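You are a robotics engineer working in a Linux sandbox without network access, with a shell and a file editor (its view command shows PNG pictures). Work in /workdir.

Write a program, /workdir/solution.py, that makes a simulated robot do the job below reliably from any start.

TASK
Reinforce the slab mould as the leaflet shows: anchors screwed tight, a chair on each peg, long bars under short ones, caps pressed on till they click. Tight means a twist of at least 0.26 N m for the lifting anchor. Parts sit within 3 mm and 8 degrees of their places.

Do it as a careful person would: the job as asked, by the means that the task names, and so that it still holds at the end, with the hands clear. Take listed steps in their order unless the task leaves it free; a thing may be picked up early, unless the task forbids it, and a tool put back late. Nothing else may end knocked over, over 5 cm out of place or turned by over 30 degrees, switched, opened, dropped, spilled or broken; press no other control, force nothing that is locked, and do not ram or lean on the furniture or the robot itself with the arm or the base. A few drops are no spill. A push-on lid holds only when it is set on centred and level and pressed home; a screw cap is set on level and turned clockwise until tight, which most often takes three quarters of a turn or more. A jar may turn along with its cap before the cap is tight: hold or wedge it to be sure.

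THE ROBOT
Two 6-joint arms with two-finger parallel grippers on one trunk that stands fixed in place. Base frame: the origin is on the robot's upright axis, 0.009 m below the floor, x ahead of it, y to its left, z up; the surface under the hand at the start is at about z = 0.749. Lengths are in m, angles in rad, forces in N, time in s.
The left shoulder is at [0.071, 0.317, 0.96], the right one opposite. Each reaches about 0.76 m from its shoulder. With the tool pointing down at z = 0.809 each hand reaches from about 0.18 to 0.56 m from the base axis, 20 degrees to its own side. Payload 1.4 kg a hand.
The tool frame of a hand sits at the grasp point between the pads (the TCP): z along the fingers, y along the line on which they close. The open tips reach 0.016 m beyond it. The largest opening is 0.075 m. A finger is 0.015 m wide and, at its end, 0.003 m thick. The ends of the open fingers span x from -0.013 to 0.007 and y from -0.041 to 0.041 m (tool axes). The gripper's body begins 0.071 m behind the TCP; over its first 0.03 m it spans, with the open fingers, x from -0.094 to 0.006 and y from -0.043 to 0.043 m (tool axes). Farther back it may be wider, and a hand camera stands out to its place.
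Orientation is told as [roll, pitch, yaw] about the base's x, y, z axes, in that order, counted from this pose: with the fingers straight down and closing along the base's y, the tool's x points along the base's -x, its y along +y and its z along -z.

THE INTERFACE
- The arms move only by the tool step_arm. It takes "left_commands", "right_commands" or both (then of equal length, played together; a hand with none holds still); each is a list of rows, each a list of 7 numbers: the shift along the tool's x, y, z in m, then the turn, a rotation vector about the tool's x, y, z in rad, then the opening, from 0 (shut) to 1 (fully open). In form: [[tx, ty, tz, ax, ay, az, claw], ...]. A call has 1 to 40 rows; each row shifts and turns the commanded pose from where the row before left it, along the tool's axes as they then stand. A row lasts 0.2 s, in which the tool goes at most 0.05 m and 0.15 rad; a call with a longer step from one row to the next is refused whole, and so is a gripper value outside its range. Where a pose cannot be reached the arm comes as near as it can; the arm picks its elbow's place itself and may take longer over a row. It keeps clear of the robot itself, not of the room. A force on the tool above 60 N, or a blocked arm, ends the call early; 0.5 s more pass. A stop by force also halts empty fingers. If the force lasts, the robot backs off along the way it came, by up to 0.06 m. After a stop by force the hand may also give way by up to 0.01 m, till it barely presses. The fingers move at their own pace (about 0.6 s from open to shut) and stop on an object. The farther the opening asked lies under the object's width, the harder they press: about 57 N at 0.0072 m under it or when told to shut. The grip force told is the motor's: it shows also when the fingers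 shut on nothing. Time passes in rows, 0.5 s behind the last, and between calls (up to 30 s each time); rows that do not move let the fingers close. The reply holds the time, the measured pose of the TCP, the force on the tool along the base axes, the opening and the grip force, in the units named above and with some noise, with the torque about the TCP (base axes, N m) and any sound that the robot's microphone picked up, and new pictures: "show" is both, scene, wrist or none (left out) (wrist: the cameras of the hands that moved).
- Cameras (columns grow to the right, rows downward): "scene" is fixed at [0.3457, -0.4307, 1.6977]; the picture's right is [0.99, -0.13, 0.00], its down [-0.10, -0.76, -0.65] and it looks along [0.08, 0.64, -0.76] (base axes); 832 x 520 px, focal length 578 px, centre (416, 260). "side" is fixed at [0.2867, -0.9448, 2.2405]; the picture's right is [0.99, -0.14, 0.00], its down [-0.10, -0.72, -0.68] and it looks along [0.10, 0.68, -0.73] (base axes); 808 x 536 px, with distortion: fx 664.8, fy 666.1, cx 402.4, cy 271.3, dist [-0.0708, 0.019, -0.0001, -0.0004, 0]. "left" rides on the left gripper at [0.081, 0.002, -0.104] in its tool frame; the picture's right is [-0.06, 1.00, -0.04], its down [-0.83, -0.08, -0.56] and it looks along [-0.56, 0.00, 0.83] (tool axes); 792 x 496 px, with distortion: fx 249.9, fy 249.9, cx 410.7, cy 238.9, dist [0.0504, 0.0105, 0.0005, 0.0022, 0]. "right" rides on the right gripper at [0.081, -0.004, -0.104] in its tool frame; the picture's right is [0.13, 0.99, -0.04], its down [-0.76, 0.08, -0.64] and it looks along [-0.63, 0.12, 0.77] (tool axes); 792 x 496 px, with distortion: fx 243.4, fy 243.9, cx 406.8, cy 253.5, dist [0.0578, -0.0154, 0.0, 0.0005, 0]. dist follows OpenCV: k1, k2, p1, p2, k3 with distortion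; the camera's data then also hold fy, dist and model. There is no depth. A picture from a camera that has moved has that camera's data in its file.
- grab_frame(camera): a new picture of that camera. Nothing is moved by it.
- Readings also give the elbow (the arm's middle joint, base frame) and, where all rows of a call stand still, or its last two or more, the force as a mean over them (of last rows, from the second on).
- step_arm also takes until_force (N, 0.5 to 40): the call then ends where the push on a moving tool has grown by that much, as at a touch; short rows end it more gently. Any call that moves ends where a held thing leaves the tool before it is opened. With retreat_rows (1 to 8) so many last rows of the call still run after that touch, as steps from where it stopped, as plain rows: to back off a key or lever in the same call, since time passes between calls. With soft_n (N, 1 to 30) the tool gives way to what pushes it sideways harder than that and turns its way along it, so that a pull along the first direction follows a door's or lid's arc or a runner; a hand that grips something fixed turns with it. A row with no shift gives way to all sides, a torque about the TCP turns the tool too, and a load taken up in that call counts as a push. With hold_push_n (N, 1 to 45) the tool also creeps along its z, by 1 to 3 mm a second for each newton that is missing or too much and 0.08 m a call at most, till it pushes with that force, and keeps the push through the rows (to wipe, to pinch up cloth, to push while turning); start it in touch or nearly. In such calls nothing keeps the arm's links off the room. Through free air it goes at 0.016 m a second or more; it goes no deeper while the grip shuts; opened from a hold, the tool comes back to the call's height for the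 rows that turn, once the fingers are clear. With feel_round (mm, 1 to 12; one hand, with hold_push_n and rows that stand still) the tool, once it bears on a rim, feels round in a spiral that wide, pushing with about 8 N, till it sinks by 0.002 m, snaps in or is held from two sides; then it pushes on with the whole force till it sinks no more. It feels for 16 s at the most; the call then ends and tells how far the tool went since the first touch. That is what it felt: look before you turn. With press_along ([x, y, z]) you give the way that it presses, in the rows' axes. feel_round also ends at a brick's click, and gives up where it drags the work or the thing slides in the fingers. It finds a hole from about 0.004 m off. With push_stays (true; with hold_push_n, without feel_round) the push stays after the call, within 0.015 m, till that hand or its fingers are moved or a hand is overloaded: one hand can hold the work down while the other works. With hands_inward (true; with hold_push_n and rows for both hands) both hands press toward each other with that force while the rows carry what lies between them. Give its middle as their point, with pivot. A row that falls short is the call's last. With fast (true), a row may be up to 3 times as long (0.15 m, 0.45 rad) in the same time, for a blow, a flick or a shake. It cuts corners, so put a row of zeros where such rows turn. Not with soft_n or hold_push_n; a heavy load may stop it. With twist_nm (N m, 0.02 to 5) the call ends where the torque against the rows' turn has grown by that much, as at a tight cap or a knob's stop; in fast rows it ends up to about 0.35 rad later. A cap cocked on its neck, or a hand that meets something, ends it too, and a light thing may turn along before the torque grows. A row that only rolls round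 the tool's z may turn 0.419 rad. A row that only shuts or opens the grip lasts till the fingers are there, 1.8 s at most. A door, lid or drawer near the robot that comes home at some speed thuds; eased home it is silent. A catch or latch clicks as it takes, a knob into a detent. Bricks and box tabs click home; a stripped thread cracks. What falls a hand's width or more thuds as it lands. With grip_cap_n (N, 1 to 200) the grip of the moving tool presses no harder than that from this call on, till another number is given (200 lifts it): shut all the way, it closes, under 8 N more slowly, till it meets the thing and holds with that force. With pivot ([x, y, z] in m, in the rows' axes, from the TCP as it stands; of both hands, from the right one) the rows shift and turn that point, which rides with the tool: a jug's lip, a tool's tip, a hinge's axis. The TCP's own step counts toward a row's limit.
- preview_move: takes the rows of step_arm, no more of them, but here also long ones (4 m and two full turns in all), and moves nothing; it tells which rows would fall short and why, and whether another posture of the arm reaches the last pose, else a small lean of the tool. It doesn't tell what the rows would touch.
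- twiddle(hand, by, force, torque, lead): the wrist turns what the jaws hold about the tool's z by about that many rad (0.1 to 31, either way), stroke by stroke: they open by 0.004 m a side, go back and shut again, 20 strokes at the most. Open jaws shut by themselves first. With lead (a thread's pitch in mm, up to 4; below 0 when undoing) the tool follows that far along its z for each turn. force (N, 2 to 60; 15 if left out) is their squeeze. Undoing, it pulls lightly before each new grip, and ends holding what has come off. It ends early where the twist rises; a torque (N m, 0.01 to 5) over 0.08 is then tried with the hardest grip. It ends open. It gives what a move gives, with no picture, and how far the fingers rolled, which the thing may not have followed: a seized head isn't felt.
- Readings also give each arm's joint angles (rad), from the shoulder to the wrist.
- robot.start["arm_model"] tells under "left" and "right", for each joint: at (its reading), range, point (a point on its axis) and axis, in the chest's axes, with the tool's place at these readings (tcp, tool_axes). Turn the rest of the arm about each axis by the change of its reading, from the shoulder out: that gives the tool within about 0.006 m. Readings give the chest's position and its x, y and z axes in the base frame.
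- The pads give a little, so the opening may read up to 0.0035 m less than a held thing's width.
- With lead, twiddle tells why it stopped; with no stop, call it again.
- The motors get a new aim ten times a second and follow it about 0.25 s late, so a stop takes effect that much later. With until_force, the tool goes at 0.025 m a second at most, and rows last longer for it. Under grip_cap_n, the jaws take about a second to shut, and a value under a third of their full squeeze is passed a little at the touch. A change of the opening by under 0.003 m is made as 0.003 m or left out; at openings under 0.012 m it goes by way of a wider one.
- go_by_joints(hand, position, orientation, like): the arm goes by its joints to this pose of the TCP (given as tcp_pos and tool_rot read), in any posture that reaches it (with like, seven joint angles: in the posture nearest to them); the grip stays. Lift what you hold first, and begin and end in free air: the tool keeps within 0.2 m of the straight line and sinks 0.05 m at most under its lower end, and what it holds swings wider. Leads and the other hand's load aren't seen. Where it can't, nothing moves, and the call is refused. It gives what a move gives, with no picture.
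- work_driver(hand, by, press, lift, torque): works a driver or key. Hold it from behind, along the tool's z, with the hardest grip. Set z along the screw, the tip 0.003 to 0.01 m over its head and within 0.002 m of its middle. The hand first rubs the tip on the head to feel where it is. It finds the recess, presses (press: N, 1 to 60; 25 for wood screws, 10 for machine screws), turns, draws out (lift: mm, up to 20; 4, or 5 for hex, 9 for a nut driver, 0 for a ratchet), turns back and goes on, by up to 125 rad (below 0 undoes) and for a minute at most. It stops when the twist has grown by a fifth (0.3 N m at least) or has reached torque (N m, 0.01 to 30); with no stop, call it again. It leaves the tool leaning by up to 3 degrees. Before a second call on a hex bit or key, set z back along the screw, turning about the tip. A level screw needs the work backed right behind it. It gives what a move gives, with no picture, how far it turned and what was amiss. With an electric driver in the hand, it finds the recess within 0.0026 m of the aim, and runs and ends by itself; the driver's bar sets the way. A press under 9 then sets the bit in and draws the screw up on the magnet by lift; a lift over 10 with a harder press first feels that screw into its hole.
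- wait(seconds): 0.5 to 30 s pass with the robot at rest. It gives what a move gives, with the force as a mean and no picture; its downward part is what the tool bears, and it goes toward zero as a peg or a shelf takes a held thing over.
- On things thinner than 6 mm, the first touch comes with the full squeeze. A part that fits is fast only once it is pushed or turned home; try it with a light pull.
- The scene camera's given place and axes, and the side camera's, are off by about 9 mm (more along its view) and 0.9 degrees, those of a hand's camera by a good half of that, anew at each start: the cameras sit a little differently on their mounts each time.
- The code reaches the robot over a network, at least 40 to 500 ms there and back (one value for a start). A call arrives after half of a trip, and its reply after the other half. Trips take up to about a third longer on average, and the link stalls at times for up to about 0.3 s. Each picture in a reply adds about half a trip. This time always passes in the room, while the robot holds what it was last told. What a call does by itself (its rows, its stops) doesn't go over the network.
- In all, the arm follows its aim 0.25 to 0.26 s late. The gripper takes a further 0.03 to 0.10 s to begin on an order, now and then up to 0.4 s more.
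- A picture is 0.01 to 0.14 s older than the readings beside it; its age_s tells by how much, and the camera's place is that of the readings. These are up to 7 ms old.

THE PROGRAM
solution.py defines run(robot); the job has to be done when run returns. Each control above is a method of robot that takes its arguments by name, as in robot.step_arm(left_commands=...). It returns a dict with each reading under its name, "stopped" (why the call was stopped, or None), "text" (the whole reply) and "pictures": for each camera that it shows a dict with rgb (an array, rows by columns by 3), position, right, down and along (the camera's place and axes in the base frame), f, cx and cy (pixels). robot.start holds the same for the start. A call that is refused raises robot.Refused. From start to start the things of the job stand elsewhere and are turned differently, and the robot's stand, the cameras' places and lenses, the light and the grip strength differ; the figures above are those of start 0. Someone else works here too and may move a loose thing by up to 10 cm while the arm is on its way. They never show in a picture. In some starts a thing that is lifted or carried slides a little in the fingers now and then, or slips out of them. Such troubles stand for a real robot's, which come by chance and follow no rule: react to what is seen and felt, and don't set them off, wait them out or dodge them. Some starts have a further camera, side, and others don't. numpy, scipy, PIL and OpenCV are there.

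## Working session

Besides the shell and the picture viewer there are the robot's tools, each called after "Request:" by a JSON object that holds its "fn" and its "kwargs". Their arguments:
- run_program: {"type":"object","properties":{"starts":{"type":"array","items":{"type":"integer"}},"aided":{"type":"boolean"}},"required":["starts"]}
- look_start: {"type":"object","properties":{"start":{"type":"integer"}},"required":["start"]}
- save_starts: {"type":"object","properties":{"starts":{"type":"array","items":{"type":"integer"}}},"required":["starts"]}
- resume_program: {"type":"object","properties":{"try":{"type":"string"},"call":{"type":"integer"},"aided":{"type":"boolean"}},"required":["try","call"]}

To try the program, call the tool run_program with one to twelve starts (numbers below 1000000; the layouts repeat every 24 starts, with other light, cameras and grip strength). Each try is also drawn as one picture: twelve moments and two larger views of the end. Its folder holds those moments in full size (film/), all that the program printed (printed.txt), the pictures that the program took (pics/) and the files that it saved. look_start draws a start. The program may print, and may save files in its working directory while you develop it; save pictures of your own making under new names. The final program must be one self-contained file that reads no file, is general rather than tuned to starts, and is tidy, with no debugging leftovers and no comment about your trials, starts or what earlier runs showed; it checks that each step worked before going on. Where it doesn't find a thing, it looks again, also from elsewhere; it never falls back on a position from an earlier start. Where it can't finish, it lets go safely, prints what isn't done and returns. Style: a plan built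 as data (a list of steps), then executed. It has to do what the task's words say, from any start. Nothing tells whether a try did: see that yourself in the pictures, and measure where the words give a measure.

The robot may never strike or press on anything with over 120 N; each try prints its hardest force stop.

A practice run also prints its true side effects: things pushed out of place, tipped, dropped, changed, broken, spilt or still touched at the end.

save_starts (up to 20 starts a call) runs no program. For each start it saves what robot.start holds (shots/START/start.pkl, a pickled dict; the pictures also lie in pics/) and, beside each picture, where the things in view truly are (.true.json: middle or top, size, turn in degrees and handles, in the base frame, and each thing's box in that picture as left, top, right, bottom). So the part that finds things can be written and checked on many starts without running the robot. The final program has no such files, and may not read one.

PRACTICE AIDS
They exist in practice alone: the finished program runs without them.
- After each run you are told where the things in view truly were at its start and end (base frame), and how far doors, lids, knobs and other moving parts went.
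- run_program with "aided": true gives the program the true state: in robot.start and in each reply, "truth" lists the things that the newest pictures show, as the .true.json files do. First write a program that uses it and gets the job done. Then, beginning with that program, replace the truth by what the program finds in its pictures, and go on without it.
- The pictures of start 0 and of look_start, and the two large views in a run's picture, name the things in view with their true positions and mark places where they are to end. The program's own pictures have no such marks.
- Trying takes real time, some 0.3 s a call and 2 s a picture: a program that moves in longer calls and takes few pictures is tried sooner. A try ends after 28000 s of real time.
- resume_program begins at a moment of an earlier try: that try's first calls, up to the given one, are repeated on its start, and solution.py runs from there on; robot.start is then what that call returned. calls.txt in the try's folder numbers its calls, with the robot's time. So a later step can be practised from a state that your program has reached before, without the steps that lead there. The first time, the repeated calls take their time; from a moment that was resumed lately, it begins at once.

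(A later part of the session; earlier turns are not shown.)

```bash
cd /workdir; cat src/s8b_hands.py
```

```text
# ---------------------------------------------------------------------------- handling parts

ENTRY = {ANCHOR: 2, CHAIR: 8, CAP: 5, LONG_BAR: 26, SHORT_BAR: 16}
PROUD = {ANCHOR: 7, CHAIR: 0, CAP: 3.4, LONG_BAR: 0, SHORT_BAR: 0}
WEIGHT = {ANCHOR: 2.0, CHAIR: 0.2, CAP: 0.1, LONG_BAR: 1.9, SHORT_BAR: 1.3}
THREAD_PITCH, TIGHT_TORQUE = 1.75, 0.5
CAP_FORCE, GREATEST_LAG = 49, 0.2


def misfit(thing, pose):
    """The step from a thing to the nearest twin of a pose."""
    twins = pose @ thing.kind.twins
    step = difference(thing.pose, twins[np.argmax((twins[:, :3, :3] * thing.pose[:3, :3]).sum((1, 2)))])
    if thing.kind is not CHAIR:
        step[3:] -= thing.axis * (step[3:] @ thing.axis)
    return step


def pinched(hold):
    """The pose into which closing pads push a part: its axis midway between them, and in line if it nearly was."""
    axis = hold[:3, 2]
    flat = unit(axis * [1, abs(axis[1]) > 0.15, 1])
    contact = hold[:3, 3] + axis * ((0.008 * UP - hold[:3, 3]) @ axis)
    return nudged(shift(*contact * [1, 0, 1]), np.r_[0, 0, 0, np.cross(axis, flat)]) @ shift(*-contact) @ hold


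def ends_met(bar, sights):
    """A bar slid along its axis till its ends lie where its grey gives way to the background.

    The more obliquely an end is seen, the shorter it looks and the less it counts.
    """
    radius, _, half = bar.solid.half
    offsets, slide, total = np.arange(-48, 49) / 4 * MM, np.zeros(3), 0.05
    for (view, mask), way in itertools.product(sights, (bar.axis, -bar.axis)):
        towards = unit(view.eye - bar.middle - half * way)
        slope, side = towards @ way, unit(np.cross(way, towards))
        rim = bar.middle + half * way + np.sign(slope) * radius * np.cross(way, side)
        pixels = view.project(rim + np.outer(np.arange(-2, 3) * MM, side)[:, None] + np.outer(offsets, way))
        if sample(mask, pixels[:, 20:-20], False).all() and -0.75 < slope < 0.45:
            (miss,), (rise,) = edge_offsets(tint(view.colour(pixels).mean(0), 0, 2)[None], offsets, np.positive)
            weight = (rise > 0.08) / (0.4 + 2 * abs(slope)) ** 2
            note("end", np.sign(way.sum()), slope, rise, (miss + 0.003 * max(-slope, 1.5 * slope)) * 1e3 * np.sign(way.sum()))  # DEBUG
            slide, total = slide + weight * (miss + 0.003 * max(-slope, 1.5 * slope)) * way, total + weight
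    return replace(bar, pose=shift(*slide / total) @ bar.pose)


def looseness(view):
    """How many times less exact than usual the camera's pose is, which grows as the elbow straightens."""
    return 1 + 5 * max(0.9 - view.joints[2], 0)


def about(point, angles):
    """Turns about the upright through a point."""
    return shift(*point) @ turn(2, angles) @ shift(*-point)


class Eyes(Mover):
    """Measures parts on the bench, in the hand and in the mould."""

    def register(self, view):
        """Correct a view, and its arm while it stays near, by the mould's floor and the parts fixed on it."""
        bench, loose = self.bench, looseness(view)
        floor = view.cover([apply(bench.mould.pose, grid([-1, 1], [-1, 1], [0]) * [*INNER + 6, 0] * bench.size)])
        covered = grow(view.cover([solid.corners for solid in bench.solids()]), 4)
        marks = [(part, view, bench.unhidden(view, part, part)) for part in bench.fixed if part.kind not in BARS]
        marks.append((bench.mould, view, view.clear & floor & (1 - covered)))
        spread = np.repeat([0.001, 0.002, 0], [3, 3, 1]) * loose
        seen = replace(bench.mould, pose=view.tool).fitted([], spread, np.eye(3), np.geomspace(3 + loose, 1.5, 5), marks)
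        note("register", seen.match, seen.seen, difference(seen.pose, view.tool) * 1e3)  # DEBUG
        if seen.match > 0.45 and seen.seen > 200 and norm(view.tool[:3, 3] - bench.mould.middle) < 0.3:
            view.arm.drift = view.tool @ inv(seen.pose) @ view.arm.drift
            view.place(np.zeros(6))
        return view

    def sight(self, view, part, span):
        """A resting part as one view shows it, sought within so many millimetres."""
        spread, axes = freedom(part, span * MM / 2, span / 100 * (part.kind is CHAIR or abs(part.axis[2]) < 0.9))
        spread[2], spread[4] = 0.0003 * looseness(view) ** 1.5, 0
        sights = [(view, self.bench.unhidden(view, part, part))]
        seen = max((part.fitted(sights, spread, axes, np.geomspace(first, 1.5, 6)) for first in (3, span)),
                   key=lambda fit: fit.match)
        for offset in ring(0.8 * span * MM, 0)[::4] if seen.match < 0.7 else []:
            fit = replace(part, pose=shift(*offset) @ part.pose).fitted(sights, spread, axes, np.geomspace(5, 1.5, 6))
            seen = fit if fit.match > seen.match + 0.05 else seen
        if part.kind in BARS:
            seen = ends_met(seen, sights)
        note("sight", part.kind.name, seen.match, seen.seen, difference(part.pose, seen.pose) * 1e3)  # DEBUG
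        show(view, seen, sights[0][1])  # DEBUG
        return seen

    def inspect(self, part, views=()):
        """Measure a part's whole pose from three sides; a bar is looked at squarely, end by end."""
        views, corners = list(views), part.solid.corners
        for end in np.split(corners, 2) if part.kind in BARS else []:
            views.append(self.register(self.look_at(end[::6], square_to=part.axis)))
        while len(views) < 3:
            views.append(self.register(self.look_at(corners[::6], unlike=views)))
        sights = [(view, self.bench.unhidden(view, part, part)) for view in views]
        spread = [0.004] * 3 + [0.06, 0.06, 0.15 * (part.kind is CHAIR), 0]
        seen = max((part.fitted(sights, spread, part.pose[:3, :3], np.geomspace(span, 1.5, 7)) for span in (4, 12)),
                   key=lambda fit: fit.match)
        if part.kind in BARS:
            seen = ends_met(seen, sights)
        note("inspect", part.kind.name, seen.match, seen.seen, difference(part.pose, seen.pose) * 1e3)  # DEBUG
        for view, mask in sights: show(view, seen, mask)  # DEBUG
        if seen.match < 0.42:
            raise Lost(part)
        part.move(seen.pose)

    def check_hold(self, view):
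        """See how the held part lies in the fingers."""
        arm, part = view.arm, view.arm.held
        part.move(view.tool @ arm.hold)
        sights = [(view, self.bench.unhidden(view, part, part))]
        closing = view.tool[:3, 1]
        axes = np.c_[np.cross(closing, part.axis), closing, part.axis]
        spin = 0.06 * (part.kind is CHAIR)
        seen = part.fitted(sights, [0.001, 0.0007, 0.001, 0.015, 0.03, spin, 0], axes, (4, 3, 2, 1.5, 1.5))
        for swing in sorted(np.arange(-6, 7) / 4, key=abs):
            if seen.match > (0.65 if swing else 0.8):
                break
            guess = replace(part, pose=view.tool @ shift(z=0.008) @ turn(1, swing) @ shift(z=-0.008) @ arm.hold)
            fit = guess.fitted(sights, [0.005, 0.002, 0.005, 0.1, 0.2, 4 * spin, 0], axes, (9, 6, 4, 3, 2, 1.5, 1.5))
            seen = fit if fit.match > seen.match + 0.08 + 0.1 * abs(swing) and fit.seen > 60 else seen
        note("hold", arm.gap * 1e3, seen.match, seen.seen, difference(arm.hold, inv(view.tool) @ seen.pose) * 1e3)  # DEBUG
        show(view, seen, sights[0][1])  # DEBUG
        if seen.match > 0.45 and seen.seen > 30:
            part.move(seen.pose)
            arm.hold = inv(view.tool) @ seen.pose


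class Hands(Eyes):
    """Picks parts up, seats them, screws and presses."""

    def __init__(self, rig, bench):
        super().__init__(rig, bench)
        self.planner = Planner(rig.arms, bench)

    def aim(self, arm, joints, last, push=0.0, way=-UP):
        """The command that brings soft joints from the last angles to new ones against their friction, and pushes."""
        force = push * way + UP * (WEIGHT[arm.held.kind] if arm.held else 0)
        give = force @ jacobian(joints, shift(z=0.012))[:3] / STIFFNESS
        return np.clip(joints + arm.bias + np.tanh((joints - last) / 0.002) * FRICTION + give, JOINT_LOW, JOINT_HIGH)

    def servo(self, arm, tool, push=0.0, look=False):
        """One step of bringing the tool exactly to a pose nearby."""
        joints = arm.joints_for(tool)
        if joint_room(joints) < -0.03:
            raise Trouble(f"the {arm.name} hand can't reach its pose")
        views = self.follow(arm, [self.aim(arm, joints, arm.links, push)], look=look)
        if not push:
            arm.bias = np.clip(arm.bias + 0.5 * (joints - arm.links), -BIAS_LIMIT, BIAS_LIMIT)
        note("servo", push, difference(tool, arm.tool) * 1e3, arm.force)  # DEBUG
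        return views[0] if look else None

    def settle(self, arm, tool, within, point=(0, 0, 0.01)):
        """Servo till a point in the tool's frame is near its place, above all sideways. Returns its miss."""
        for _ in range(5):
            self.servo(arm, tool)
            miss = apply(arm.tool, point) - apply(tool, point)
            if norm(miss * [1, 1, 0.4]) < within:
                break
        return miss

    def grip(self, arm, opening):
        """Move the fingers while the arm presses on nothing."""
        arm.opening = opening
        self.follow(arm, [self.aim(arm, arm.motors, arm.motors)], rest=2)

    def approach(self, touch):
        """Look at a part from just above and reach down to it. Returns the tool's pose for the part as seen."""
        arm, part, tool = touch.arm, touch.part, touch.tool
        on_part = inv(part.pose) @ tool
        self.planner.failed.append(tool)
        for hidden in (False, True):
            arm.opening = self.planner.opening(arm, part, tool) if touch.opening is None else touch.opening
            view = self.register(self.go(arm, arm.joints_for(raised(tool, HOVER)), look=True)[0])
            seen = part if hidden else self.sight(view, part, 12)
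            if hidden or seen.match > 0.5 and seen.seen > 70:
                break
            self.inspect(part)
        part.move(seen.pose)
        if norm((part.pose @ on_part - tool)[:3, 3]) > 0.004 * (1 + looseness(view)):
            self.planner.failed.pop()
            raise Trouble(f"the {part.kind.name} has moved")
        for height in (0.045, 0.03, 0.016, 0.006):
            view = self.servo(arm, raised(part.pose @ on_part, height), look=height == 0.016 and arm.links[2] < 0.9)
            seen = view and self.sight(view, part, 6)
            if seen and seen.match > 0.6 and seen.seen > 70:
                part.move(seen.pose)
            if height == 0.016 and touch.cost > 1:
                self.settle(arm, raised(part.pose @ on_part, height), 0.001)
        return part.pose @ on_part

    def grasp(self, touch):
        if norm(self.settle(touch.arm, self.approach(touch), 0.0015)) > 0.004:
            raise Trouble(f"the fingers don't get round the {touch.part.kind.name}")
        self.take(touch.arm, touch.part)
        self.planner.failed.pop()

    def drag(self, touch):
        """Slide a part over the bench with the fingertips pressed on its top."""
        arm, part, tool = touch.arm, touch.part, self.approach(touch)
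        push = 3.5 + WEIGHT[part.kind]
        self.settle(arm, raised(tool, 0.002), 0.0015)
        self.servo(arm, tool, push)
        joints = arm.joints_for(shift(*np.outer(touch.drag, np.linspace(0, 1, 8))) @ tool)
        joints = joints[joint_room(joints) > -0.03]
        way = 0.4 * unit(touch.drag) - UP
        self.follow(arm, [self.aim(arm, b, a, push, way) for a, b in zip([joints[0], *joints], joints)], pace=0.2)
        note("drag", touch.drag * 1e3, (arm.tool - tool)[:3, 3] * 1e3)  # DEBUG
        part.move(shift(*touch.drag) @ part.pose)
        self.grip(arm, 0)
        if arm.gap > 0.002:
            self.grip(arm, arm.gap + 0.005)
        self.lift(arm, look=False)

    def take(self, arm, part):
        """Shut the fingers on the part that is between them."""
        opening = arm.opening
        self.grip(arm, 0)
        narrow, wide = np.array(WIDTHS[part.kind]) * part.size
        note("take", arm.gap / part.size)  # DEBUG
        if not narrow - 0.004 < arm.gap < wide + 0.003:
            self.grip(arm, opening)
            raise Lost(part)
        arm.held, arm.hold = part, pinched(inv(arm.tool) @ part.pose)

    def let_go(self, arm):
        self.rig.command(arm, self.aim(arm, arm.motors, arm.motors, WEIGHT[arm.held.kind] / 2))
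        part, arm.held = arm.held, None
        self.grip(arm, self.planner.opening(arm, part, arm.tool))

    def lift(self, arm, look=True):
        """Draw the hand straight up, as far as it goes. Returns the view from there."""
        joints = arm.joints_for(raised(arm.tool, np.array([0, 0.006, 0.018, 0.034, HOVER - 0.005])))
        joints = np.vstack([arm.links, joints[joint_room(joints) > -0.03]])
        arm.bias = np.zeros(6)
        views = self.follow(arm, [self.aim(arm, b, a) for a, b in zip(joints, joints[1:])] or [arm.motors], look=look)
        return views[0] if look else None

    def carry(self, arm, target, exact):
        """Bring the held part to just above a target. Returns the twin of it that the part is turned to."""
        part = arm.held
        sweeps = range(16, 3, -2) if exact and part.kind is ANCHOR else [0]
        cost, tool, _ = self.planner.best_sweep(arm, part, target, arm.hold[None], sweeps)
        if cost == np.inf:
            raise Trouble(f"the {part.kind.name} is held so that it can't be put there")
        target = tool @ arm.hold
        self.planner.failed.append(tool)
        view = self.go(arm, arm.joints_for(raised(tool, HOVER)), look=True)[0]
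        lowest = (ENTRY[part.kind] * exact + 7) * part.size
        for heights in ((OVERHEAD - 0.002, lowest + 0.008, lowest), ()):
            part.move(view.tool @ arm.hold)
            self.check_hold(self.register(view))
            if np.abs(difference(tool, target @ inv(arm.hold)) / np.repeat([0.005, 0.12], 3)).max() > 1:
                self.planner.failed.pop()
                raise Trouble(f"the {part.kind.name} has slid in the fingers")
            for height in heights:
                view = self.servo(arm, shift(z=height) @ target @ inv(arm.hold), look=height == lowest)
        self.planner.failed.pop()
        return target

    def seat(self, arm, target):
        """Lower the held part into its seat, trying beside it where it doesn't go in."""
        part = arm.held
        entry = ENTRY[part.kind] * part.size
        foot = apply(arm.hold, -UP * part.solid.half[2] * (part.kind not in BARS))
        for offset in np.vstack([np.zeros((2, 3)), ring(0.0016, 0)[[0, 12, 4, 16, 8, 20]]]):
            tool = shift(*offset) @ target @ inv(arm.hold)
            self.settle(arm, shift(z=entry + 0.003) @ tool, 0.0008, foot)
            self.servo(arm, shift(z=entry - 0.003) @ tool, push=0.5)
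            if part.kind in BARS:
                self.servo(arm, shift(z=0.006) @ tool)
                miss = self.settle(arm, shift(z=0.001) @ tool, 0.001, foot) - 0.004 * UP
            else:
                self.servo(arm, shift(z=-0.002) @ tool, push=3)
                miss = apply(arm.tool, foot) - apply(tool, foot)
            note("seat", miss * 1e3)  # DEBUG
            if miss[2] < (0.0007 if part.kind is CAP else 0.0025):
                return
        raise Trouble(f"the {part.kind.name} does not go into its seat")

    def set_down(self, arm, target):
        """Put the held part on the bench top or the mould's floor."""
        part, target = arm.held, self.carry(arm, target, exact=False)
        self.servo(arm, shift(z=-0.002) @ target @ inv(arm.hold), push=1)
        part.move(target)
        self.let_go(arm)
        self.lift(arm, look=False)

    def stroke(self, arm, anchor):
        """Turn the held anchor clockwise as far as the arm can. Returns the angle, and whether it is tight."""
        start, step = arm.tool, 0.05
        tools = about(anchor.middle, -step * np.arange(70)) @ start
        free = self.planner.costs(arm, tools, self.planner.balls(arm, anchor), anchor) < 3
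        tools = tools[:np.argmin(np.r_[[True] * 3, free[3:], False])]
        joints = arm.joints_for(tools[::2])
        path = [self.aim(arm, b, a, 3) for a, b in zip(joints, joints[1:])]

        def turned():
            return (heading(start[:3, 1]) - heading(arm.tool[:3, 1]) + 1) % (2 * PI) - 1

        stop, _ = self.rig.play({arm: path}, twist_nm=0.7 * TIGHT_TORQUE)
        for tool in tools[max(int(turned() / step), 0) + 1:][:12] if stop else []:
            self.servo(arm, tool, push=2)
            note("twist", turned(), arm.torque)  # DEBUG
            if arm.torque[2] > TIGHT_TORQUE:
                break
        note("stroke", len(path), turned(), arm.torque, arm.force, (arm.tool - tools[-1])[:3, 3] * 1e3, bool(stop))  # DEBUG
        return turned(), arm.torque[2] > TIGHT_TORQUE

    def screw(self, anchor, goal):
        """Screw an anchor that stands on its stud down till it is tight, stroke by stroke."""
        holds, own = holds_of(anchor)
        holds, total = holds[(holds[:, 2, 2] < -0.8) & (own == 0)], 0.0
        while total < 2 * PI * (PROUD[ANCHOR] / THREAD_PITCH + 3):
            options = [(*self.planner.best_sweep(arm, anchor, anchor.pose, holds, range(16, 3, -2)), arm)
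                       for arm in self.rig.arms if self.rig.carrier in (arm, None)]
            cost, tool, sweep, arm = min(options, key=lambda option: option[0])
            if cost == np.inf:
                raise Trouble("the anchor can't be reached for turning")
            if not arm.held:
                self.grasp(Touch(arm, anchor, tool, 0))
            elif total:
                self.let_go(arm)
                back = arm.joints_for(about(anchor.middle, np.arange(-sweep, 1) * 2 * PI / ANCHOR.spins) @ tool)
                self.follow(arm, back[np.argmin(norm(back - arm.links, axis=1)):], pace=1.5, fast=True)
                self.servo(arm, tool)
                self.take(arm, anchor)
            turned, tight = self.stroke(arm, anchor)
            total += max(turned, 0.5)
            proud = anchor.middle[2] - goal[2, 3] - THREAD_PITCH * anchor.size * turned / (2 * PI)
            anchor.move(shift(z=max(proud, 0)) @ goal)
            if tight:
                return
        raise Trouble("the anchor does not get tight")

    def press(self, cap):
        """Press a cap down with the shut fingertips, harder and harder till it clicks.

        The push leans a little toward the line from the wrist, which is the arm's softest joint.
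        """
        top = cap.middle + UP * (cap.solid.half[2] - 0.002)
        azimuth, tilt = grid(np.arange(-6, 7) / 4, np.arange(0.08, 0.8, 0.03)).T
        options = []
        for arm in self.rig.arms:
            tools = (shift(*top) @ turn(2, heading(top - arm.base[:3, 3]) + azimuth) @ turn(1, PI - tilt)
                     @ shift(z=-FINGER[0, 2]))
            cost = self.planner.costs(arm, tools, hand_balls(arm, 0, 0), cap) + np.abs(azimuth) + 8 * np.abs(tilt - 0.2)
            options.append((cost.min(), arm, tools[cost.argmin()]))
        cost, arm, tool = min(options, key=lambda option: option[0])
        if cost == np.inf:
            raise Trouble("the cap can't be reached for pressing")
        arm.opening = 0
        self.register(self.go(arm, arm.joints_for(raised(tool, 0.03)), look=True)[0])
        for height in (0.018, 0.009, 0.003):
            self.servo(arm, raised(tool, height))
        lean = unit(tool[:3, :3] @ (WRIST_TO_TCP + WRIST_LINK * UP)) * [1, 1, 0]
        way, joints, commands = lean * min(1, 0.28 / norm(lean)) - UP, arm.joints_for(tool), [arm.command]
        for push in range(3, 2 * CAP_FORCE, 6):
            commands.append(self.aim(arm, joints, arm.links, push, way))
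            if self.rig.clicked or arm.force[2] > CAP_FORCE or (
                    norm((forward(commands[-1]) - forward(arm.motors))[:3, 3]) > GREATEST_LAG):
                break
            self.follow(arm, commands[-1:])
        note("press", self.rig.clicked, arm.force, norm((forward(arm.command) - forward(arm.motors))[:3, 3]))  # DEBUG
        self.follow(arm, commands[-2::-1])
        self.lift(arm, look=False)
```

```bash
cd /workdir; cat src/s8a_planning.py; cat src/s7_moving.py
```

```text
# ---------------------------------------------------------------------------- choosing grasps

HOVER, OVERHEAD = 0.055, 0.048
LEAST_MARGIN = 0.004
SHORTEST_STROKE = 8
WIDTHS = {ANCHOR: (26, 34.2), CHAIR: (29, 31.4), CAP: (39.3, 39.3), LONG_BAR: (10, 10), SHORT_BAR: (10, 10)}
SPANS = {ANCHOR: (-28, 28), CHAIR: (-20, 21), CAP: (-8, 6.5), LONG_BAR: (-50, 50), SHORT_BAR: (-50, 50)}
DRAG_GAPS = {ANCHOR: 0, CHAIR: 0.011, CAP: 0, LONG_BAR: 0, SHORT_BAR: 0}
LONGEST_DRAG = 0.09


def holds_of(part):
    """The ways to hold a part, as its poses in the tool's frame, with the cost of each.

    The pads close across the part's axis, which passes them at some depth beyond the TCP. The pitch
    is the angle by which the fingers lean away from that axis.
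    """
    all_round = np.arange(-20, 21) * 0.12
    if part.kind in BARS:
        along, spin, pitch, depth = grid([-32, 0, 32], [0], PI / 2 + np.arange(-3, 8) * 0.13, [8, 12.5]).T
        cost = np.abs(along) / 100 + (depth - 8) / 10
    elif part.kind is CHAIR:
        along, spin, pitch, depth = grid([-2, 13], np.arange(6) * PI / 12, all_round, [8]).T
        cost = (along + 2) / 25 + 0.3 * np.abs(spin - PI / 4)
    elif part.kind is CAP:
        along, spin, pitch, depth = grid([-4, 0, 2.5, 4.5], [0], all_round, [8]).T
        cost = np.abs(along) / 20
    else:
        along, spin, pitch, depth = grid([-6, 23], [0], all_round, [8]).T
        by_shank = np.where((pitch < -0.65) | (pitch > 1.25), 0, np.inf)
        cost = np.where(along < 0, by_shank, 1.0 * (np.abs(pitch) > 0.65))
    tools = shift(z=along * part.size) @ turn(2, spin) @ turn(1, PI - pitch) @ shift(z=-depth * MM)
    return inv(tools[cost < np.inf]), cost[cost < np.inf]


def raised(tools, height):
    """Tool poses lifted along the plane between the fingers."""
    closing = tools[..., :3, 1]
    return shift(*np.moveaxis(unit(UP - closing * closing[..., 2:]) * np.expand_dims(height, -1), -1, 0)) @ tools


def slant(tools):
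    """The cost of tool poses that don't point straight down."""
    return np.where(tools[..., 2, 2] < -0.4, 1.2 * (1 + tools[..., 2, 2]) + 0.5 * np.abs(tools[..., 2, 1]), np.inf)


def strain(joints):
    """The cost of postures near a joint's limit or with a straight elbow, where the arm is least exact."""
    room = joint_room(joints)
    return np.where(room > 0.03, 4 * np.maximum(0.15 - room, 0) + 2 * np.maximum(0.8 - joints[..., 2], 0), np.inf)


@dataclass
class Touch:
    """How a hand is to be laid to a part, at what cost, and how far it is to drag the part if it can't lift it."""
    arm: Arm
    part: Thing
    tool: np.ndarray
    cost: float
    opening: float = None
    drag: np.ndarray = field(default_factory=lambda: np.zeros(3))


@dataclass
class Leg:
    """One carry on a part's way: its grasp, where the part is put, and the cost of the whole way."""
    grasp: Touch
    target: np.ndarray
    cost: float


def cheapest(options):
    return min(options, key=lambda option: option.cost)


class Planner:
    """Chooses grasps, and places to put a part down for another grasp."""

    def __init__(self, arms, bench):
        self.arms, self.bench = arms, bench
        self.random = np.random.default_rng(1)
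        self.failed = []

    @cached_property
    def limits(self):
        """The rectangle, square to the mould, round all that stood on the bench at first. There surely is a top."""
        bench = self.bench
        corners = [solid.corners for solid in bench.walls + bench.rack] + [part.middle for part in bench.parts]
        foot = bench.leaflet.corners[np.argsort(bench.leaflet.corners[:, 2])[:4]]
        return box(np.quantile(apply(inv(bench.ground), np.vstack([*corners, foot])), [0, 1], 0) + [-UP, UP], bench.ground)

    def balls(self, arm, part, margin=LEAST_MARGIN):
        narrow, wide = np.array(WIDTHS[part.kind]) * part.size
        return hand_balls(arm, narrow + 2 * LEAST_MARGIN, wide + 2 * margin)

    def opening(self, arm, part, tool):
        """An opening that leaves the fingers about as much room outside as inside."""
        for margin in (0.014, 0.011, 0.008, 0.006, LEAST_MARGIN):
            if self.bench.clearance(raised(tool[None], 0.003), self.balls(arm, part, margin), part)[0] > 0.6 * margin:
                break
        return WIDTHS[part.kind][1] * part.size + 2 * margin

    def misgiving(self, tools):
        """The extra cost of tool poses like those at which something has failed."""
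        return sum(1.5 * (norm((tools - failed) * [1, 1, 1, 12], axis=(-2, -1)) < 0.6) for failed in self.failed)

    def costs(self, arm, tools, balls, but):
        """The cost of taking each of some tool poses from above."""
        cost = slant(tools)
        for height, weight, least in ((0, 1, 0.0015), (HOVER, 0.2, 0.004)):
            fair = cost < np.inf
            poses = raised(tools[fair], height)
            joints = arm.joints_for(poses, rounds=2)
            extra = weight * strain(joints)
            able = extra < np.inf
            room = np.minimum(self.bench.clearance(poses[able], balls, but, most=0.02),
                              arm_room(self.bench, arm, joints[able], poses[able], balls))
            extra[able] += np.where(room > least, (0.0035 / np.maximum(room, least)) ** 2, np.inf)
            cost[fair] += extra
        fair = cost < np.inf
        cost[fair] += 0.1 * strain(arm.joints_for(shift(z=OVERHEAD) @ tools[fair], rounds=2))
        return cost + self.misgiving(tools)

    def reach(self, arm, part, pose, holds, sweep=0):
        """For each hold, the cost and the tool pose of the best grasp of a part at a pose.

        With a sweep, the hand must be able to turn the part clockwise through so many of its twins.
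        """
        tools = pose @ part.kind.twins @ inv(holds)[:, None]
        cost = self.costs(arm, tools, self.balls(arm, part), part)
        cost = np.max([np.roll(cost, step, 1) for step in range(sweep + 1)], 0)
        return cost.min(1), tools[np.arange(len(holds)), cost.argmin(1)]

    def best_sweep(self, arm, part, pose, holds, sweeps):
        """Cost, tool pose and sweep of the best grasp, where longer sweeps are worth some cost."""
        options = []
        for sweep in sweeps:
            cost, tools = self.reach(arm, part, pose, holds, sweep)
            options.append((cost.min() + 8 / (sweep + 1), tools[cost.argmin()], sweep))
        return min(options, key=lambda option: option[0])

    def stages(self, part, tilts, count):
        """Some roomy places on the bench top and the mould's floor where a part could rest."""
        bench, tries = self.bench, 150 * count
        extents = np.array([[0.3, 0.55, 0], [*INNER * MM, 0]])[(self.random.random(tries) < 0.3).astype(int)]
        spots = bench.dropped(apply(bench.ground, self.random.uniform(-extents, extents)))
        rests = np.array([part.resting(np.zeros(3), 0, tilt).pose for tilt in tilts])
        poses = shift(*spots.T) @ turn(2, self.random.uniform(-PI, PI, tries)) @ self.random.choice(rests, tries)
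        balls = part_balls(part, np.eye(4))
        points = apply(poses, balls[::3, :3])
        bumps = apply(bench.mould.pose, np.vstack([PEGS, STUDS]) * bench.size)[:, :2]
        poses = poses[(self.limits.distance(points).max(1) < -0.01) & (self.stretch(spots) < 0.54)
                      & (norm(points[:, :, None, :2] - bumps, axis=-1).min((1, 2)) > 0.018)]
        room = bench.clearance(shift(z=0.012) @ poses, balls, part, most=0.03)
        return poses[room > self.random.uniform(0.012, 0.026, len(poses))][:count]

    def perches(self, bar, count):
        """Some places where a bar would lie across the mould's walls, even if it rolled a little."""
        bench, tries = self.bench, 40 * count
        radius, _, half = bar.solid.half
        spots = shift(*self.random.uniform(-INNER, INNER, (tries, 2)).T * bench.size, WALL_HEIGHT * bench.size + radius)
        poses = bench.mould.pose @ spots @ turn(2, self.random.uniform(0, PI, tries)) @ turn(1, PI / 2)
        under = apply(poses, grid([radius + MM], [-0.015, 0.015], np.outer([-half, half], np.arange(4, 15) / 16).ravel()))
        borne = np.min([wall.distance(under) for wall in bench.walls], 0) < 0
        return poses[borne.reshape(tries, 4, -1).any(2).all(1)][:count]

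    def stretch(self, points):
        """How far some points are from the nearer shoulder."""
        return np.min([norm((points - arm.base[:3, 3])[..., :2], axis=-1) for arm in self.arms], 0)

    def next_leg(self, parts, goal):
        """The first carry of the cheapest way that takes one of some parts to a goal, maybe over stages."""
        part, carrier = parts[0], next((arm for arm in self.arms if arm.held), None)
        holds, own = holds_of(part)
        sweep = SHORTEST_STROKE * (part.kind is ANCHOR)

        def table(thing, pose, arms, holds):
            grasps = [self.reach(arm, thing, pose, holds, sweep * (pose is goal)) for arm in arms]
            cost, tools = map(np.array, zip(*grasps))
            if pose is goal:
                cost = 2 * cost + np.where((sweep > 0) & (holds[:, 2, 2] > -0.8), np.inf, 0)
            return cost, tools

        starts = [] if carrier else [table(thing, thing.pose, self.arms, holds) for thing in parts]
        stand_in = part if len(parts) == 1 else replace(part)
        stops, costs, laden = [], [], []
        for count, tilts, enough in ((0, [0], 3.6), (20, [0], 5.2), (40, [0], 6.5), (60, part.kind.tilts[:2], 0)):
            stages = self.perches(part, count) if count and part.kind in BARS else self.stages(stand_in, tilts, count)
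            for pose in stages if count else [goal]:
                stops.append(pose)
                costs.append(table(stand_in, pose, self.arms, holds)[0])
                laden += [table(part, pose, [carrier], carrier.hold[None])[0].item()] if carrier else []
            between = np.array([(row + costs + own).min((1, 2)) + 1 for row in costs])
            onward = np.r_[0, np.min(between + np.r_[0, between[0, 1:]], 1)[1:]]
            legs = [Leg(None, stop, 1 + cost + rest) for stop, cost, rest in zip(stops, laden, onward)]
            for thing, (cost, tools) in zip(parts, starts):
                total = 1 + cost + own + costs + onward[:, None, None]
                stop, arm, hold = peak(-total)
                legs.append(Leg(Touch(self.arms[arm], thing, tools[arm, hold], cost[arm, hold]), stops[stop], total.min()))
            if cheapest(legs).cost < enough or starts and min(cost.min() for cost, _ in starts) == np.inf:
                break
        return cheapest(legs)

    def put_away(self, arm):
        """The leg to where a held part can be let go with the least fall, however it is held."""
        part = arm.held
        poses = self.stages(part, part.kind.tilts[0] + PI * np.linspace(-1, 1, 41) ** 3, 200)
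        poses = np.vstack([poses, self.perches(part, 40)]) if part.kind in BARS else poses
        lifts = 0.014 * self.random.random(len(poses)) ** 3
        falls = lifts - (poses[:, 2, :3] @ np.vstack(part.kind.pieces).T).min(1) * part.size
        return cheapest(Leg(None, pose, self.reach(arm, part, pose, arm.hold[None])[0].item() + 150 * fall)
                        for pose, fall in zip(shift(z=lifts) @ poses, falls - falls.min()))

    def breed(self, touch, propose, bounds):
        """A touch with the best tool pose that can be bred from random choices within some bounds.

        Propose gives the tool poses of some choices, and their own costs. A touch that lacks room costs 9 or more.
        """
        arm, part, drag = touch.arm, touch.part, touch.drag
        balls = hand_balls(arm, touch.opening, touch.opening)
        stations = [(0, 0), (HOVER, 0), (0.015, 0), (0.035, 0)] + [(0, 1), (0, 0.33), (0, 0.67), (HOVER, 1)] * any(drag)
        choices = self.random.uniform(-bounds, bounds, (15000, len(bounds)))
        for spread in np.outer(0.8 ** np.arange(12), np.minimum(bounds / 4, 0.17)):
            tools, cost = propose(*choices.T)
            hidden = self.bench.hides(part.middle, (raised(tools, HOVER) @ arm.mount)[:, :3, 3])
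            cost, room = cost + slant(tools) + self.misgiving(tools) + 0.7 * hidden, np.ones(len(cost))
            for height, share in stations:
                fair = np.flatnonzero((cost < np.inf) & (room > -0.012))
                poses = shift(*share * drag) @ raised(tools[fair], height)
                joints = arm.joints_for(poses, rounds=2)
                cost[fair] += strain(joints) / len(stations)
                able = cost[fair] < np.inf
                fair, poses, joints = fair[able], poses[able], joints[able]
                clearance = self.bench.clearance(poses, balls, part if drag.any() else None, most=0.008)
                room[fair] = np.min([room[fair], clearance, arm_room(self.bench, arm, joints, poses, balls)], 0)
            cost += (0.003 / np.maximum(room, MM)) ** 2 + 3000 * np.maximum(MM - room, 0)
            best = choices[np.argsort(cost)[:np.clip((cost < np.inf).sum(), 1, 30)]]
            choices = np.vstack([best, self.random.normal(self.random.choice(best, 250), spread).clip(-bounds, bounds)])
        return replace(touch, tool=tools[cost.argmin()], cost=touch.cost + (cost.min() if cost.min() < 9 else np.inf))

    def awkward_grasps(self, part):
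        """Grasps for a part that none of the usual holds fits. Their bite is how far its axis lies within the pads."""
        narrow, wide = np.array(WIDTHS[part.kind]) * part.size
        low, high = np.array(SPANS[part.kind]) * part.size
        line = np.linspace(low, high, 60)

        def propose(spin, pitch, lean, along, inset, aside):
            square = shift(inset, aside, along) @ turn(1, PI - pitch) @ shift(z=-0.008)
            x, _, z = np.moveaxis(apply(inv(square), np.outer(line, UP)) - FINGER[0, 2] * UP, -1, 0)
            within = np.min([FINGER[2, 0] - x, -z, 0.8 * (x + FINGER[2, 0]) - 0.6 * z], 0)
            bite = np.minimum(within, np.minimum(line - low, high - line)).max(1)
            return (part.pose @ turn(2, spin) @ shift(z=along) @ turn(0, lean) @ shift(z=-along) @ square,
                    np.where(bite > MM, (0.003 / np.maximum(bite, MM)) ** 2 + 3 * np.abs(lean), np.inf))

        bounds = np.array([4, 3, 0.4, high + 0.008, 0.012, 0.004])
        return [self.breed(Touch(arm, part, None, 0, opening), propose, bounds)
                for arm in self.arms for opening in (narrow + 0.008, wide + 0.011)]

    def ways_out(self, part):
        """For each direction in which a part can slide, the best shift that way and its cost."""
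        bench, balls, (holds, own) = self.bench, part_balls(part, np.eye(4)), holds_of(part)
        lengths = np.arange(1, 21) * 0.015
        for way in ring(1, 0, np.arange(16) * PI / 8) @ bench.ground[:3, :3].T:
            poses = shift(*np.outer(way, np.r_[0, lengths])) @ part.pose
            room = bench.clearance(shift(z=0.003) @ poses, balls, part)
            free = np.cumprod((room[1:] > min(room[0], 0.003) - MM) & (self.limits.distance(poses[1:, :3, 3]) < MM))
            options = []
            for k in filter(free.item, (0, 1, 3, 5, 8, 11, 15, 19)):
                spot = poses[k + 1, :3, 3]
                cramped = max(0.07 - min(solid.distance(spot + 0.04 * UP) for solid in bench.tall), 0)
                far = max(self.stretch(spot) - 0.58, 0)
                grasp = min((self.reach(arm, part, poses[k + 1], holds)[0] + own).min() for arm in self.arms)
                options.append((min(grasp, 6) + 20 * (cramped + far) + 9 * lengths[k], lengths[k]))
                if grasp < 1.5:
                    break
            if options:
                yield way * min(options)[1], min(options)[0]

    def drags(self, part, way, cost):
        """Ways to drag a part toward a better place by its top: with both fingertips, or with one of an open hand."""
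        top = part.top
        spread = np.eye(3)[:2] * 0.013 if abs(part.axis[2]) > 0.5 else np.outer([0.025, 0], part.axis)

        def propose(azimuth, tilt, yaw, *place):
            turns = turn(2, azimuth) @ turn(1, PI - tilt) @ turn(2, azimuth - yaw)
            corners = apply(turns, np.vstack(both_fingers(FINGER_AS_SEEN[0][:4], opening)[fingers]))
            weights = np.exp(-corners[..., 2:] / MM)
            spots = top + np.transpose(place) @ spread - (corners * weights).sum(1) / weights.sum(1)
            return shift(*spots.T) @ turns, 2 * np.hypot(*place) ** 2

        for opening, fingers in ((DRAG_GAPS[part.kind], slice(2)), (0.052, slice(1)), (0.052, slice(1, 2))):
            for length, arm in itertools.product((LONGEST_DRAG, 0.025), self.arms):
                touch = Touch(arm, part, None, cost + 1.5 * (length < LONGEST_DRAG) + 3 * (fingers != slice(2)),
                              opening, way * min(1, length / norm(way)))
                yield touch, propose, np.array([2, 1.15, 4, 1, 1])

    def last_resort(self, part):
        """The best way to get at a part that lies badly: an awkward grasp, or else a drag."""
        best = cheapest(self.awkward_grasps(part))
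        for way, cost in sorted(self.ways_out(part), key=lambda way: way[1])[:4] if best.cost > 2.7 else []:
            for touch, propose, bounds in self.drags(part, way, cost - 1):
                if touch.cost + 1 < best.cost:
                    best = cheapest([best, self.breed(touch, propose, bounds)])
        return best


# ---------------------------------------------------------------------------- moving about

PARKED = {"left": np.array([0.9, 0.0, 1.6, 1.4, 0.0, 0.0]), "right": np.array([-0.9, 0.0, 1.6, 1.4, 0.0, 0.0])}
FREE_AIR = 0.025
ROBOT = [box(np.vstack([TRUNK, TRUNK - 0.01 * UP])),
         *(Solid(pose, np.array([0.05, 0.05, 0.12]), True) for pose in SHOULDERS.values())]
WRIST_MOTOR = np.array([[-0.075, 0, 0, 0.041]])


def loop(corners, spacing):
    """Points along a closed polygon."""
    return np.vstack([np.linspace(a, b, int(norm(b - a) / spacing) + 1, endpoint=False)
                      for a, b in zip(corners, np.roll(corners, -1, 0))])


def hand_balls(arm, shut, wide):
    """Balls that stand for a hand whose fingers move between two openings."""
    order, points = [0, 1, 3, 2], []
    tip, root = (FINGER[rows][order] + np.outer([0, 1, 1, 0], [0, (wide - shut) / 2, 0])
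                 for rows in (slice(0, 4), slice(4, 12, 2)))
    for share in np.linspace(0, 1, 9) ** 1.5:
        points += both_fingers(loop(tip + (root - tip) * share, 0.009 + 0.02 * share), shut)
    points = np.vstack(points + [loop(HAND_BODY[k::2][order], 0.025) for k in (0, 1)])
    stalk = np.linspace([*arm.mount[:3, 3], 0.022], [0, 0, -0.125, 0.012], 5)
    wrist = np.linspace([-0.044, 0, -0.125, 0.04], [-0.044, 0, -0.24, 0.045], 5)
    return np.vstack([np.c_[points, 0.03 * (FINGER[0, 2] - points[:, 2])], stalk, wrist])


def part_balls(part, pose):
    """Balls that stand for a part at some pose."""
    radius, _, half = part.solid.half
    if part.kind in BARS:
        return np.c_[apply(pose, grid([0], [0], np.linspace(radius - half, half - radius, 40))), np.full(40, radius)]
    points = np.vstack(part.kind.pieces)[::2] * part.size
    return np.c_[apply(pose, points), np.zeros(len(points))]


def arm_room(bench, arm, joints, tools, hand):
    """How far the motor that stands out from the wrist stays from everything, in each of some postures, and
    the hand from where the robot, which goes by its readings, would stop it short of itself."""
    wrists = tools @ shift(*-WRIST_TO_TCP) @ turn(2, -joints[:, 5])
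    points = apply(SHOULDERS[arm.name] @ forward(joints), hand[:, :3])
    return np.minimum(bench.clearance(wrists, WRIST_MOTOR), 2 * (room_among(ROBOT, points, hand[:, 3], 0.03) - 0.009))


class Mover:
    """Takes the hands through free air and points their cameras."""

    def __init__(self, rig, bench):
        self.rig, self.bench = rig, bench
        self.random = np.random.default_rng(0)

    def balls(self, arm):
        hand = hand_balls(arm, arm.gap, max(arm.gap, arm.opening))
        return hand if arm.held is None else np.vstack([hand, part_balls(arm.held, arm.hold)])

    def room(self, arm, joints):
        """How far hand and load stay from everything in each of some postures."""
        tools, hand = arm.pose_at(joints), hand_balls(arm, arm.gap, max(arm.gap, arm.opening))
        return np.minimum(self.bench.clearance(tools, self.balls(arm), arm.held),
                          arm_room(self.bench, arm, joints, tools, hand))

    def shortfall(self, arm, path):
        """By how much a joint path lacks room. It may begin in a tight place, if it leads away from it."""
        joints = np.vstack([np.linspace(a, b, int(np.abs(b - a).max() / 0.08) + 8) for a, b in zip(path, path[1:])])
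        room, places = self.room(arm, joints), arm.pose_at(joints)[:, :3, 3]
        return (np.minimum(0.8 * room[0] + 0.12 * norm(places - places[0], axis=1), FREE_AIR) - room).max()

    def roomiest(self, arm, paths):
        """The first of some paths that has room, or else the one that comes nearest to it."""
        tried = []
        for path in paths:
            tried.append((self.shortfall(arm, path), len(tried), path))
            if tried[-1][0] <= 0:
                break
        if not tried or min(tried)[0] > 0.012:
            raise Trouble("no free way was found for the hand")
        return min(tried)[2]

    def way_up(self, arm, joints):
        """A joint path from a posture to one in which hand and load are above everything."""
        pose, balls = arm.pose_at(joints), self.balls(arm)
        level = self.bench.height + (FLOOR_HEIGHT + WALL_HEIGHT) * self.bench.size + FREE_AIR

        def lowest(poses):
            return (apply(poses, balls[:, :3])[..., 2] - balls[:, 3]).min(-1)

        if lowest(pose) > level and self.room(arm, joints[None])[0] > FREE_AIR:
            return [joints]
        outward = turn(2, joints[0])[:3, :3]
        boldness = np.linspace(0, 1.5, 300)[:, None]
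        steps = self.random.normal([-0.05, 0, 0.03, 0, -0.15, 0], [0.07, 0.05, 0.03, 0.1, 0.25, 0.1], (300, 6))
        steps = (steps * boldness) @ block_diag(outward, outward).T + np.eye(6)[2] * (level + 0.01 - lowest(pose))
        poses = np.array([nudged(pose, step) for step in steps])
        ends = arm.joints_for(poses)
        ends = ends[(joint_room(ends) > 0.02) & (lowest(poses) > level)]
        return self.roomiest(arm, [[joints, end] for end in ends[self.room(arm, ends) > FREE_AIR][:80]])

    def route(self, arm, goal):
        rise, fall = self.way_up(arm, arm.links), self.way_up(arm, goal)
        a, b = rise[-1], fall[-1]
        high = np.r_[(a + b)[0] / 2, 0.3, 1.2, 1.4, 0, (a + b)[5] / 2]
        vias = (a + b) / 2 + np.linspace(0.2, 1.2, 40)[:, None] * (self.random.normal(high, 0.2, (40, 6)) - (a + b) / 2)
        over = self.roomiest(arm, [[a, b]] + [[a, via, b] for via in vias[joint_room(vias) > 0.02]])
        return rise[1:] + over[1:] + fall[-2::-1]

    def park(self, arms):
        for arm in arms:
            if np.abs(arm.links - PARKED[arm.name]).max() > 0.1:
                self.follow(arm, self.route(arm, PARKED[arm.name]))

    def go(self, arm, goal, look=False):
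        """Take an arm to some joint angles, with the other arm parked."""
        self.park([other for other in self.rig.arms if other is not arm])
        self.rig.command(arm, arm.command)
        arm.drift, arm.bias = np.eye(4), np.zeros(6)
        return self.follow(arm, self.route(arm, goal), look=look)

    def follow(self, arm, path, pace=0.7, **options):
        stop, views = self.rig.play({arm: path}, pace, **options)
        if arm.held and arm.gap < 0.003:
            raise Lost(arm.held)
        if stop:
            raise Trouble(f"the {arm.name} hand was stopped: {stop}")
        return views

    def look_at(self, points, need=1.0, arms=None, unlike=(), square_to=np.zeros(3)):
        """Take a picture from where some points show best: unlike some earlier views, and square to a line."""
        options = []
        for arm in arms or self.rig.arms:
            joints = self.random.uniform([-0.6, -0.3, 0.5, 0.6, -0.5, -1.9], [0.6, 1.3, 2.4, 1.5, 0.5, 1.9], (4000, 6))
            aims = self.random.choice(points, len(joints), p=None if np.isscalar(need) else need / need.sum())
            joints[:, 0] = np.clip(joints[:, 0] + heading(aims - arm.base[:3, 3]), -1.3, 1.3)
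            poses = arm.pose_at(joints)
            fair = (np.abs(poses[:, 2, 3] - self.bench.height - 0.2) < 0.1) & (poses[:, 2, 2] < -0.55)
            joints, cameras = joints[fair][:700], poses[fair][:700] @ arm.mount
            merit = (self.bench.worth(arm.lens, cameras, points) * need).sum(1)
            sides = unit(cameras[:, :3, 3] - points.mean(0))
            for view in unlike:
                merit *= np.minimum(norm(sides - unit(view.eye - points.mean(0)), axis=1) / 0.7, 1)
            merit *= (1 - 0.04 * np.abs(joints - arm.links).max(1)) / (1 + (4 * sides @ square_to) ** 2)
            options += [(merit[k], arm, joints[k]) for k in np.argsort(-merit)[:150]]
        for _, arm, joints in sorted(options, key=lambda option: -option[0]):
            tool, hand = arm.pose_at(joints[None]), hand_balls(arm, 0, FULL_GAP)
            height = (apply(tool, hand[:, :3])[..., 2] - hand[:, 3]).min() - self.bench.height
            room = min(self.bench.clearance(tool, hand), arm_room(self.bench, arm, joints[None], tool, hand))
            if min(room, height - 0.05) > FREE_AIR:
                arm.opening = FULL_GAP
                return self.go(arm, joints, look=True)[0]
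        raise Trouble("no place to look from was found")
```

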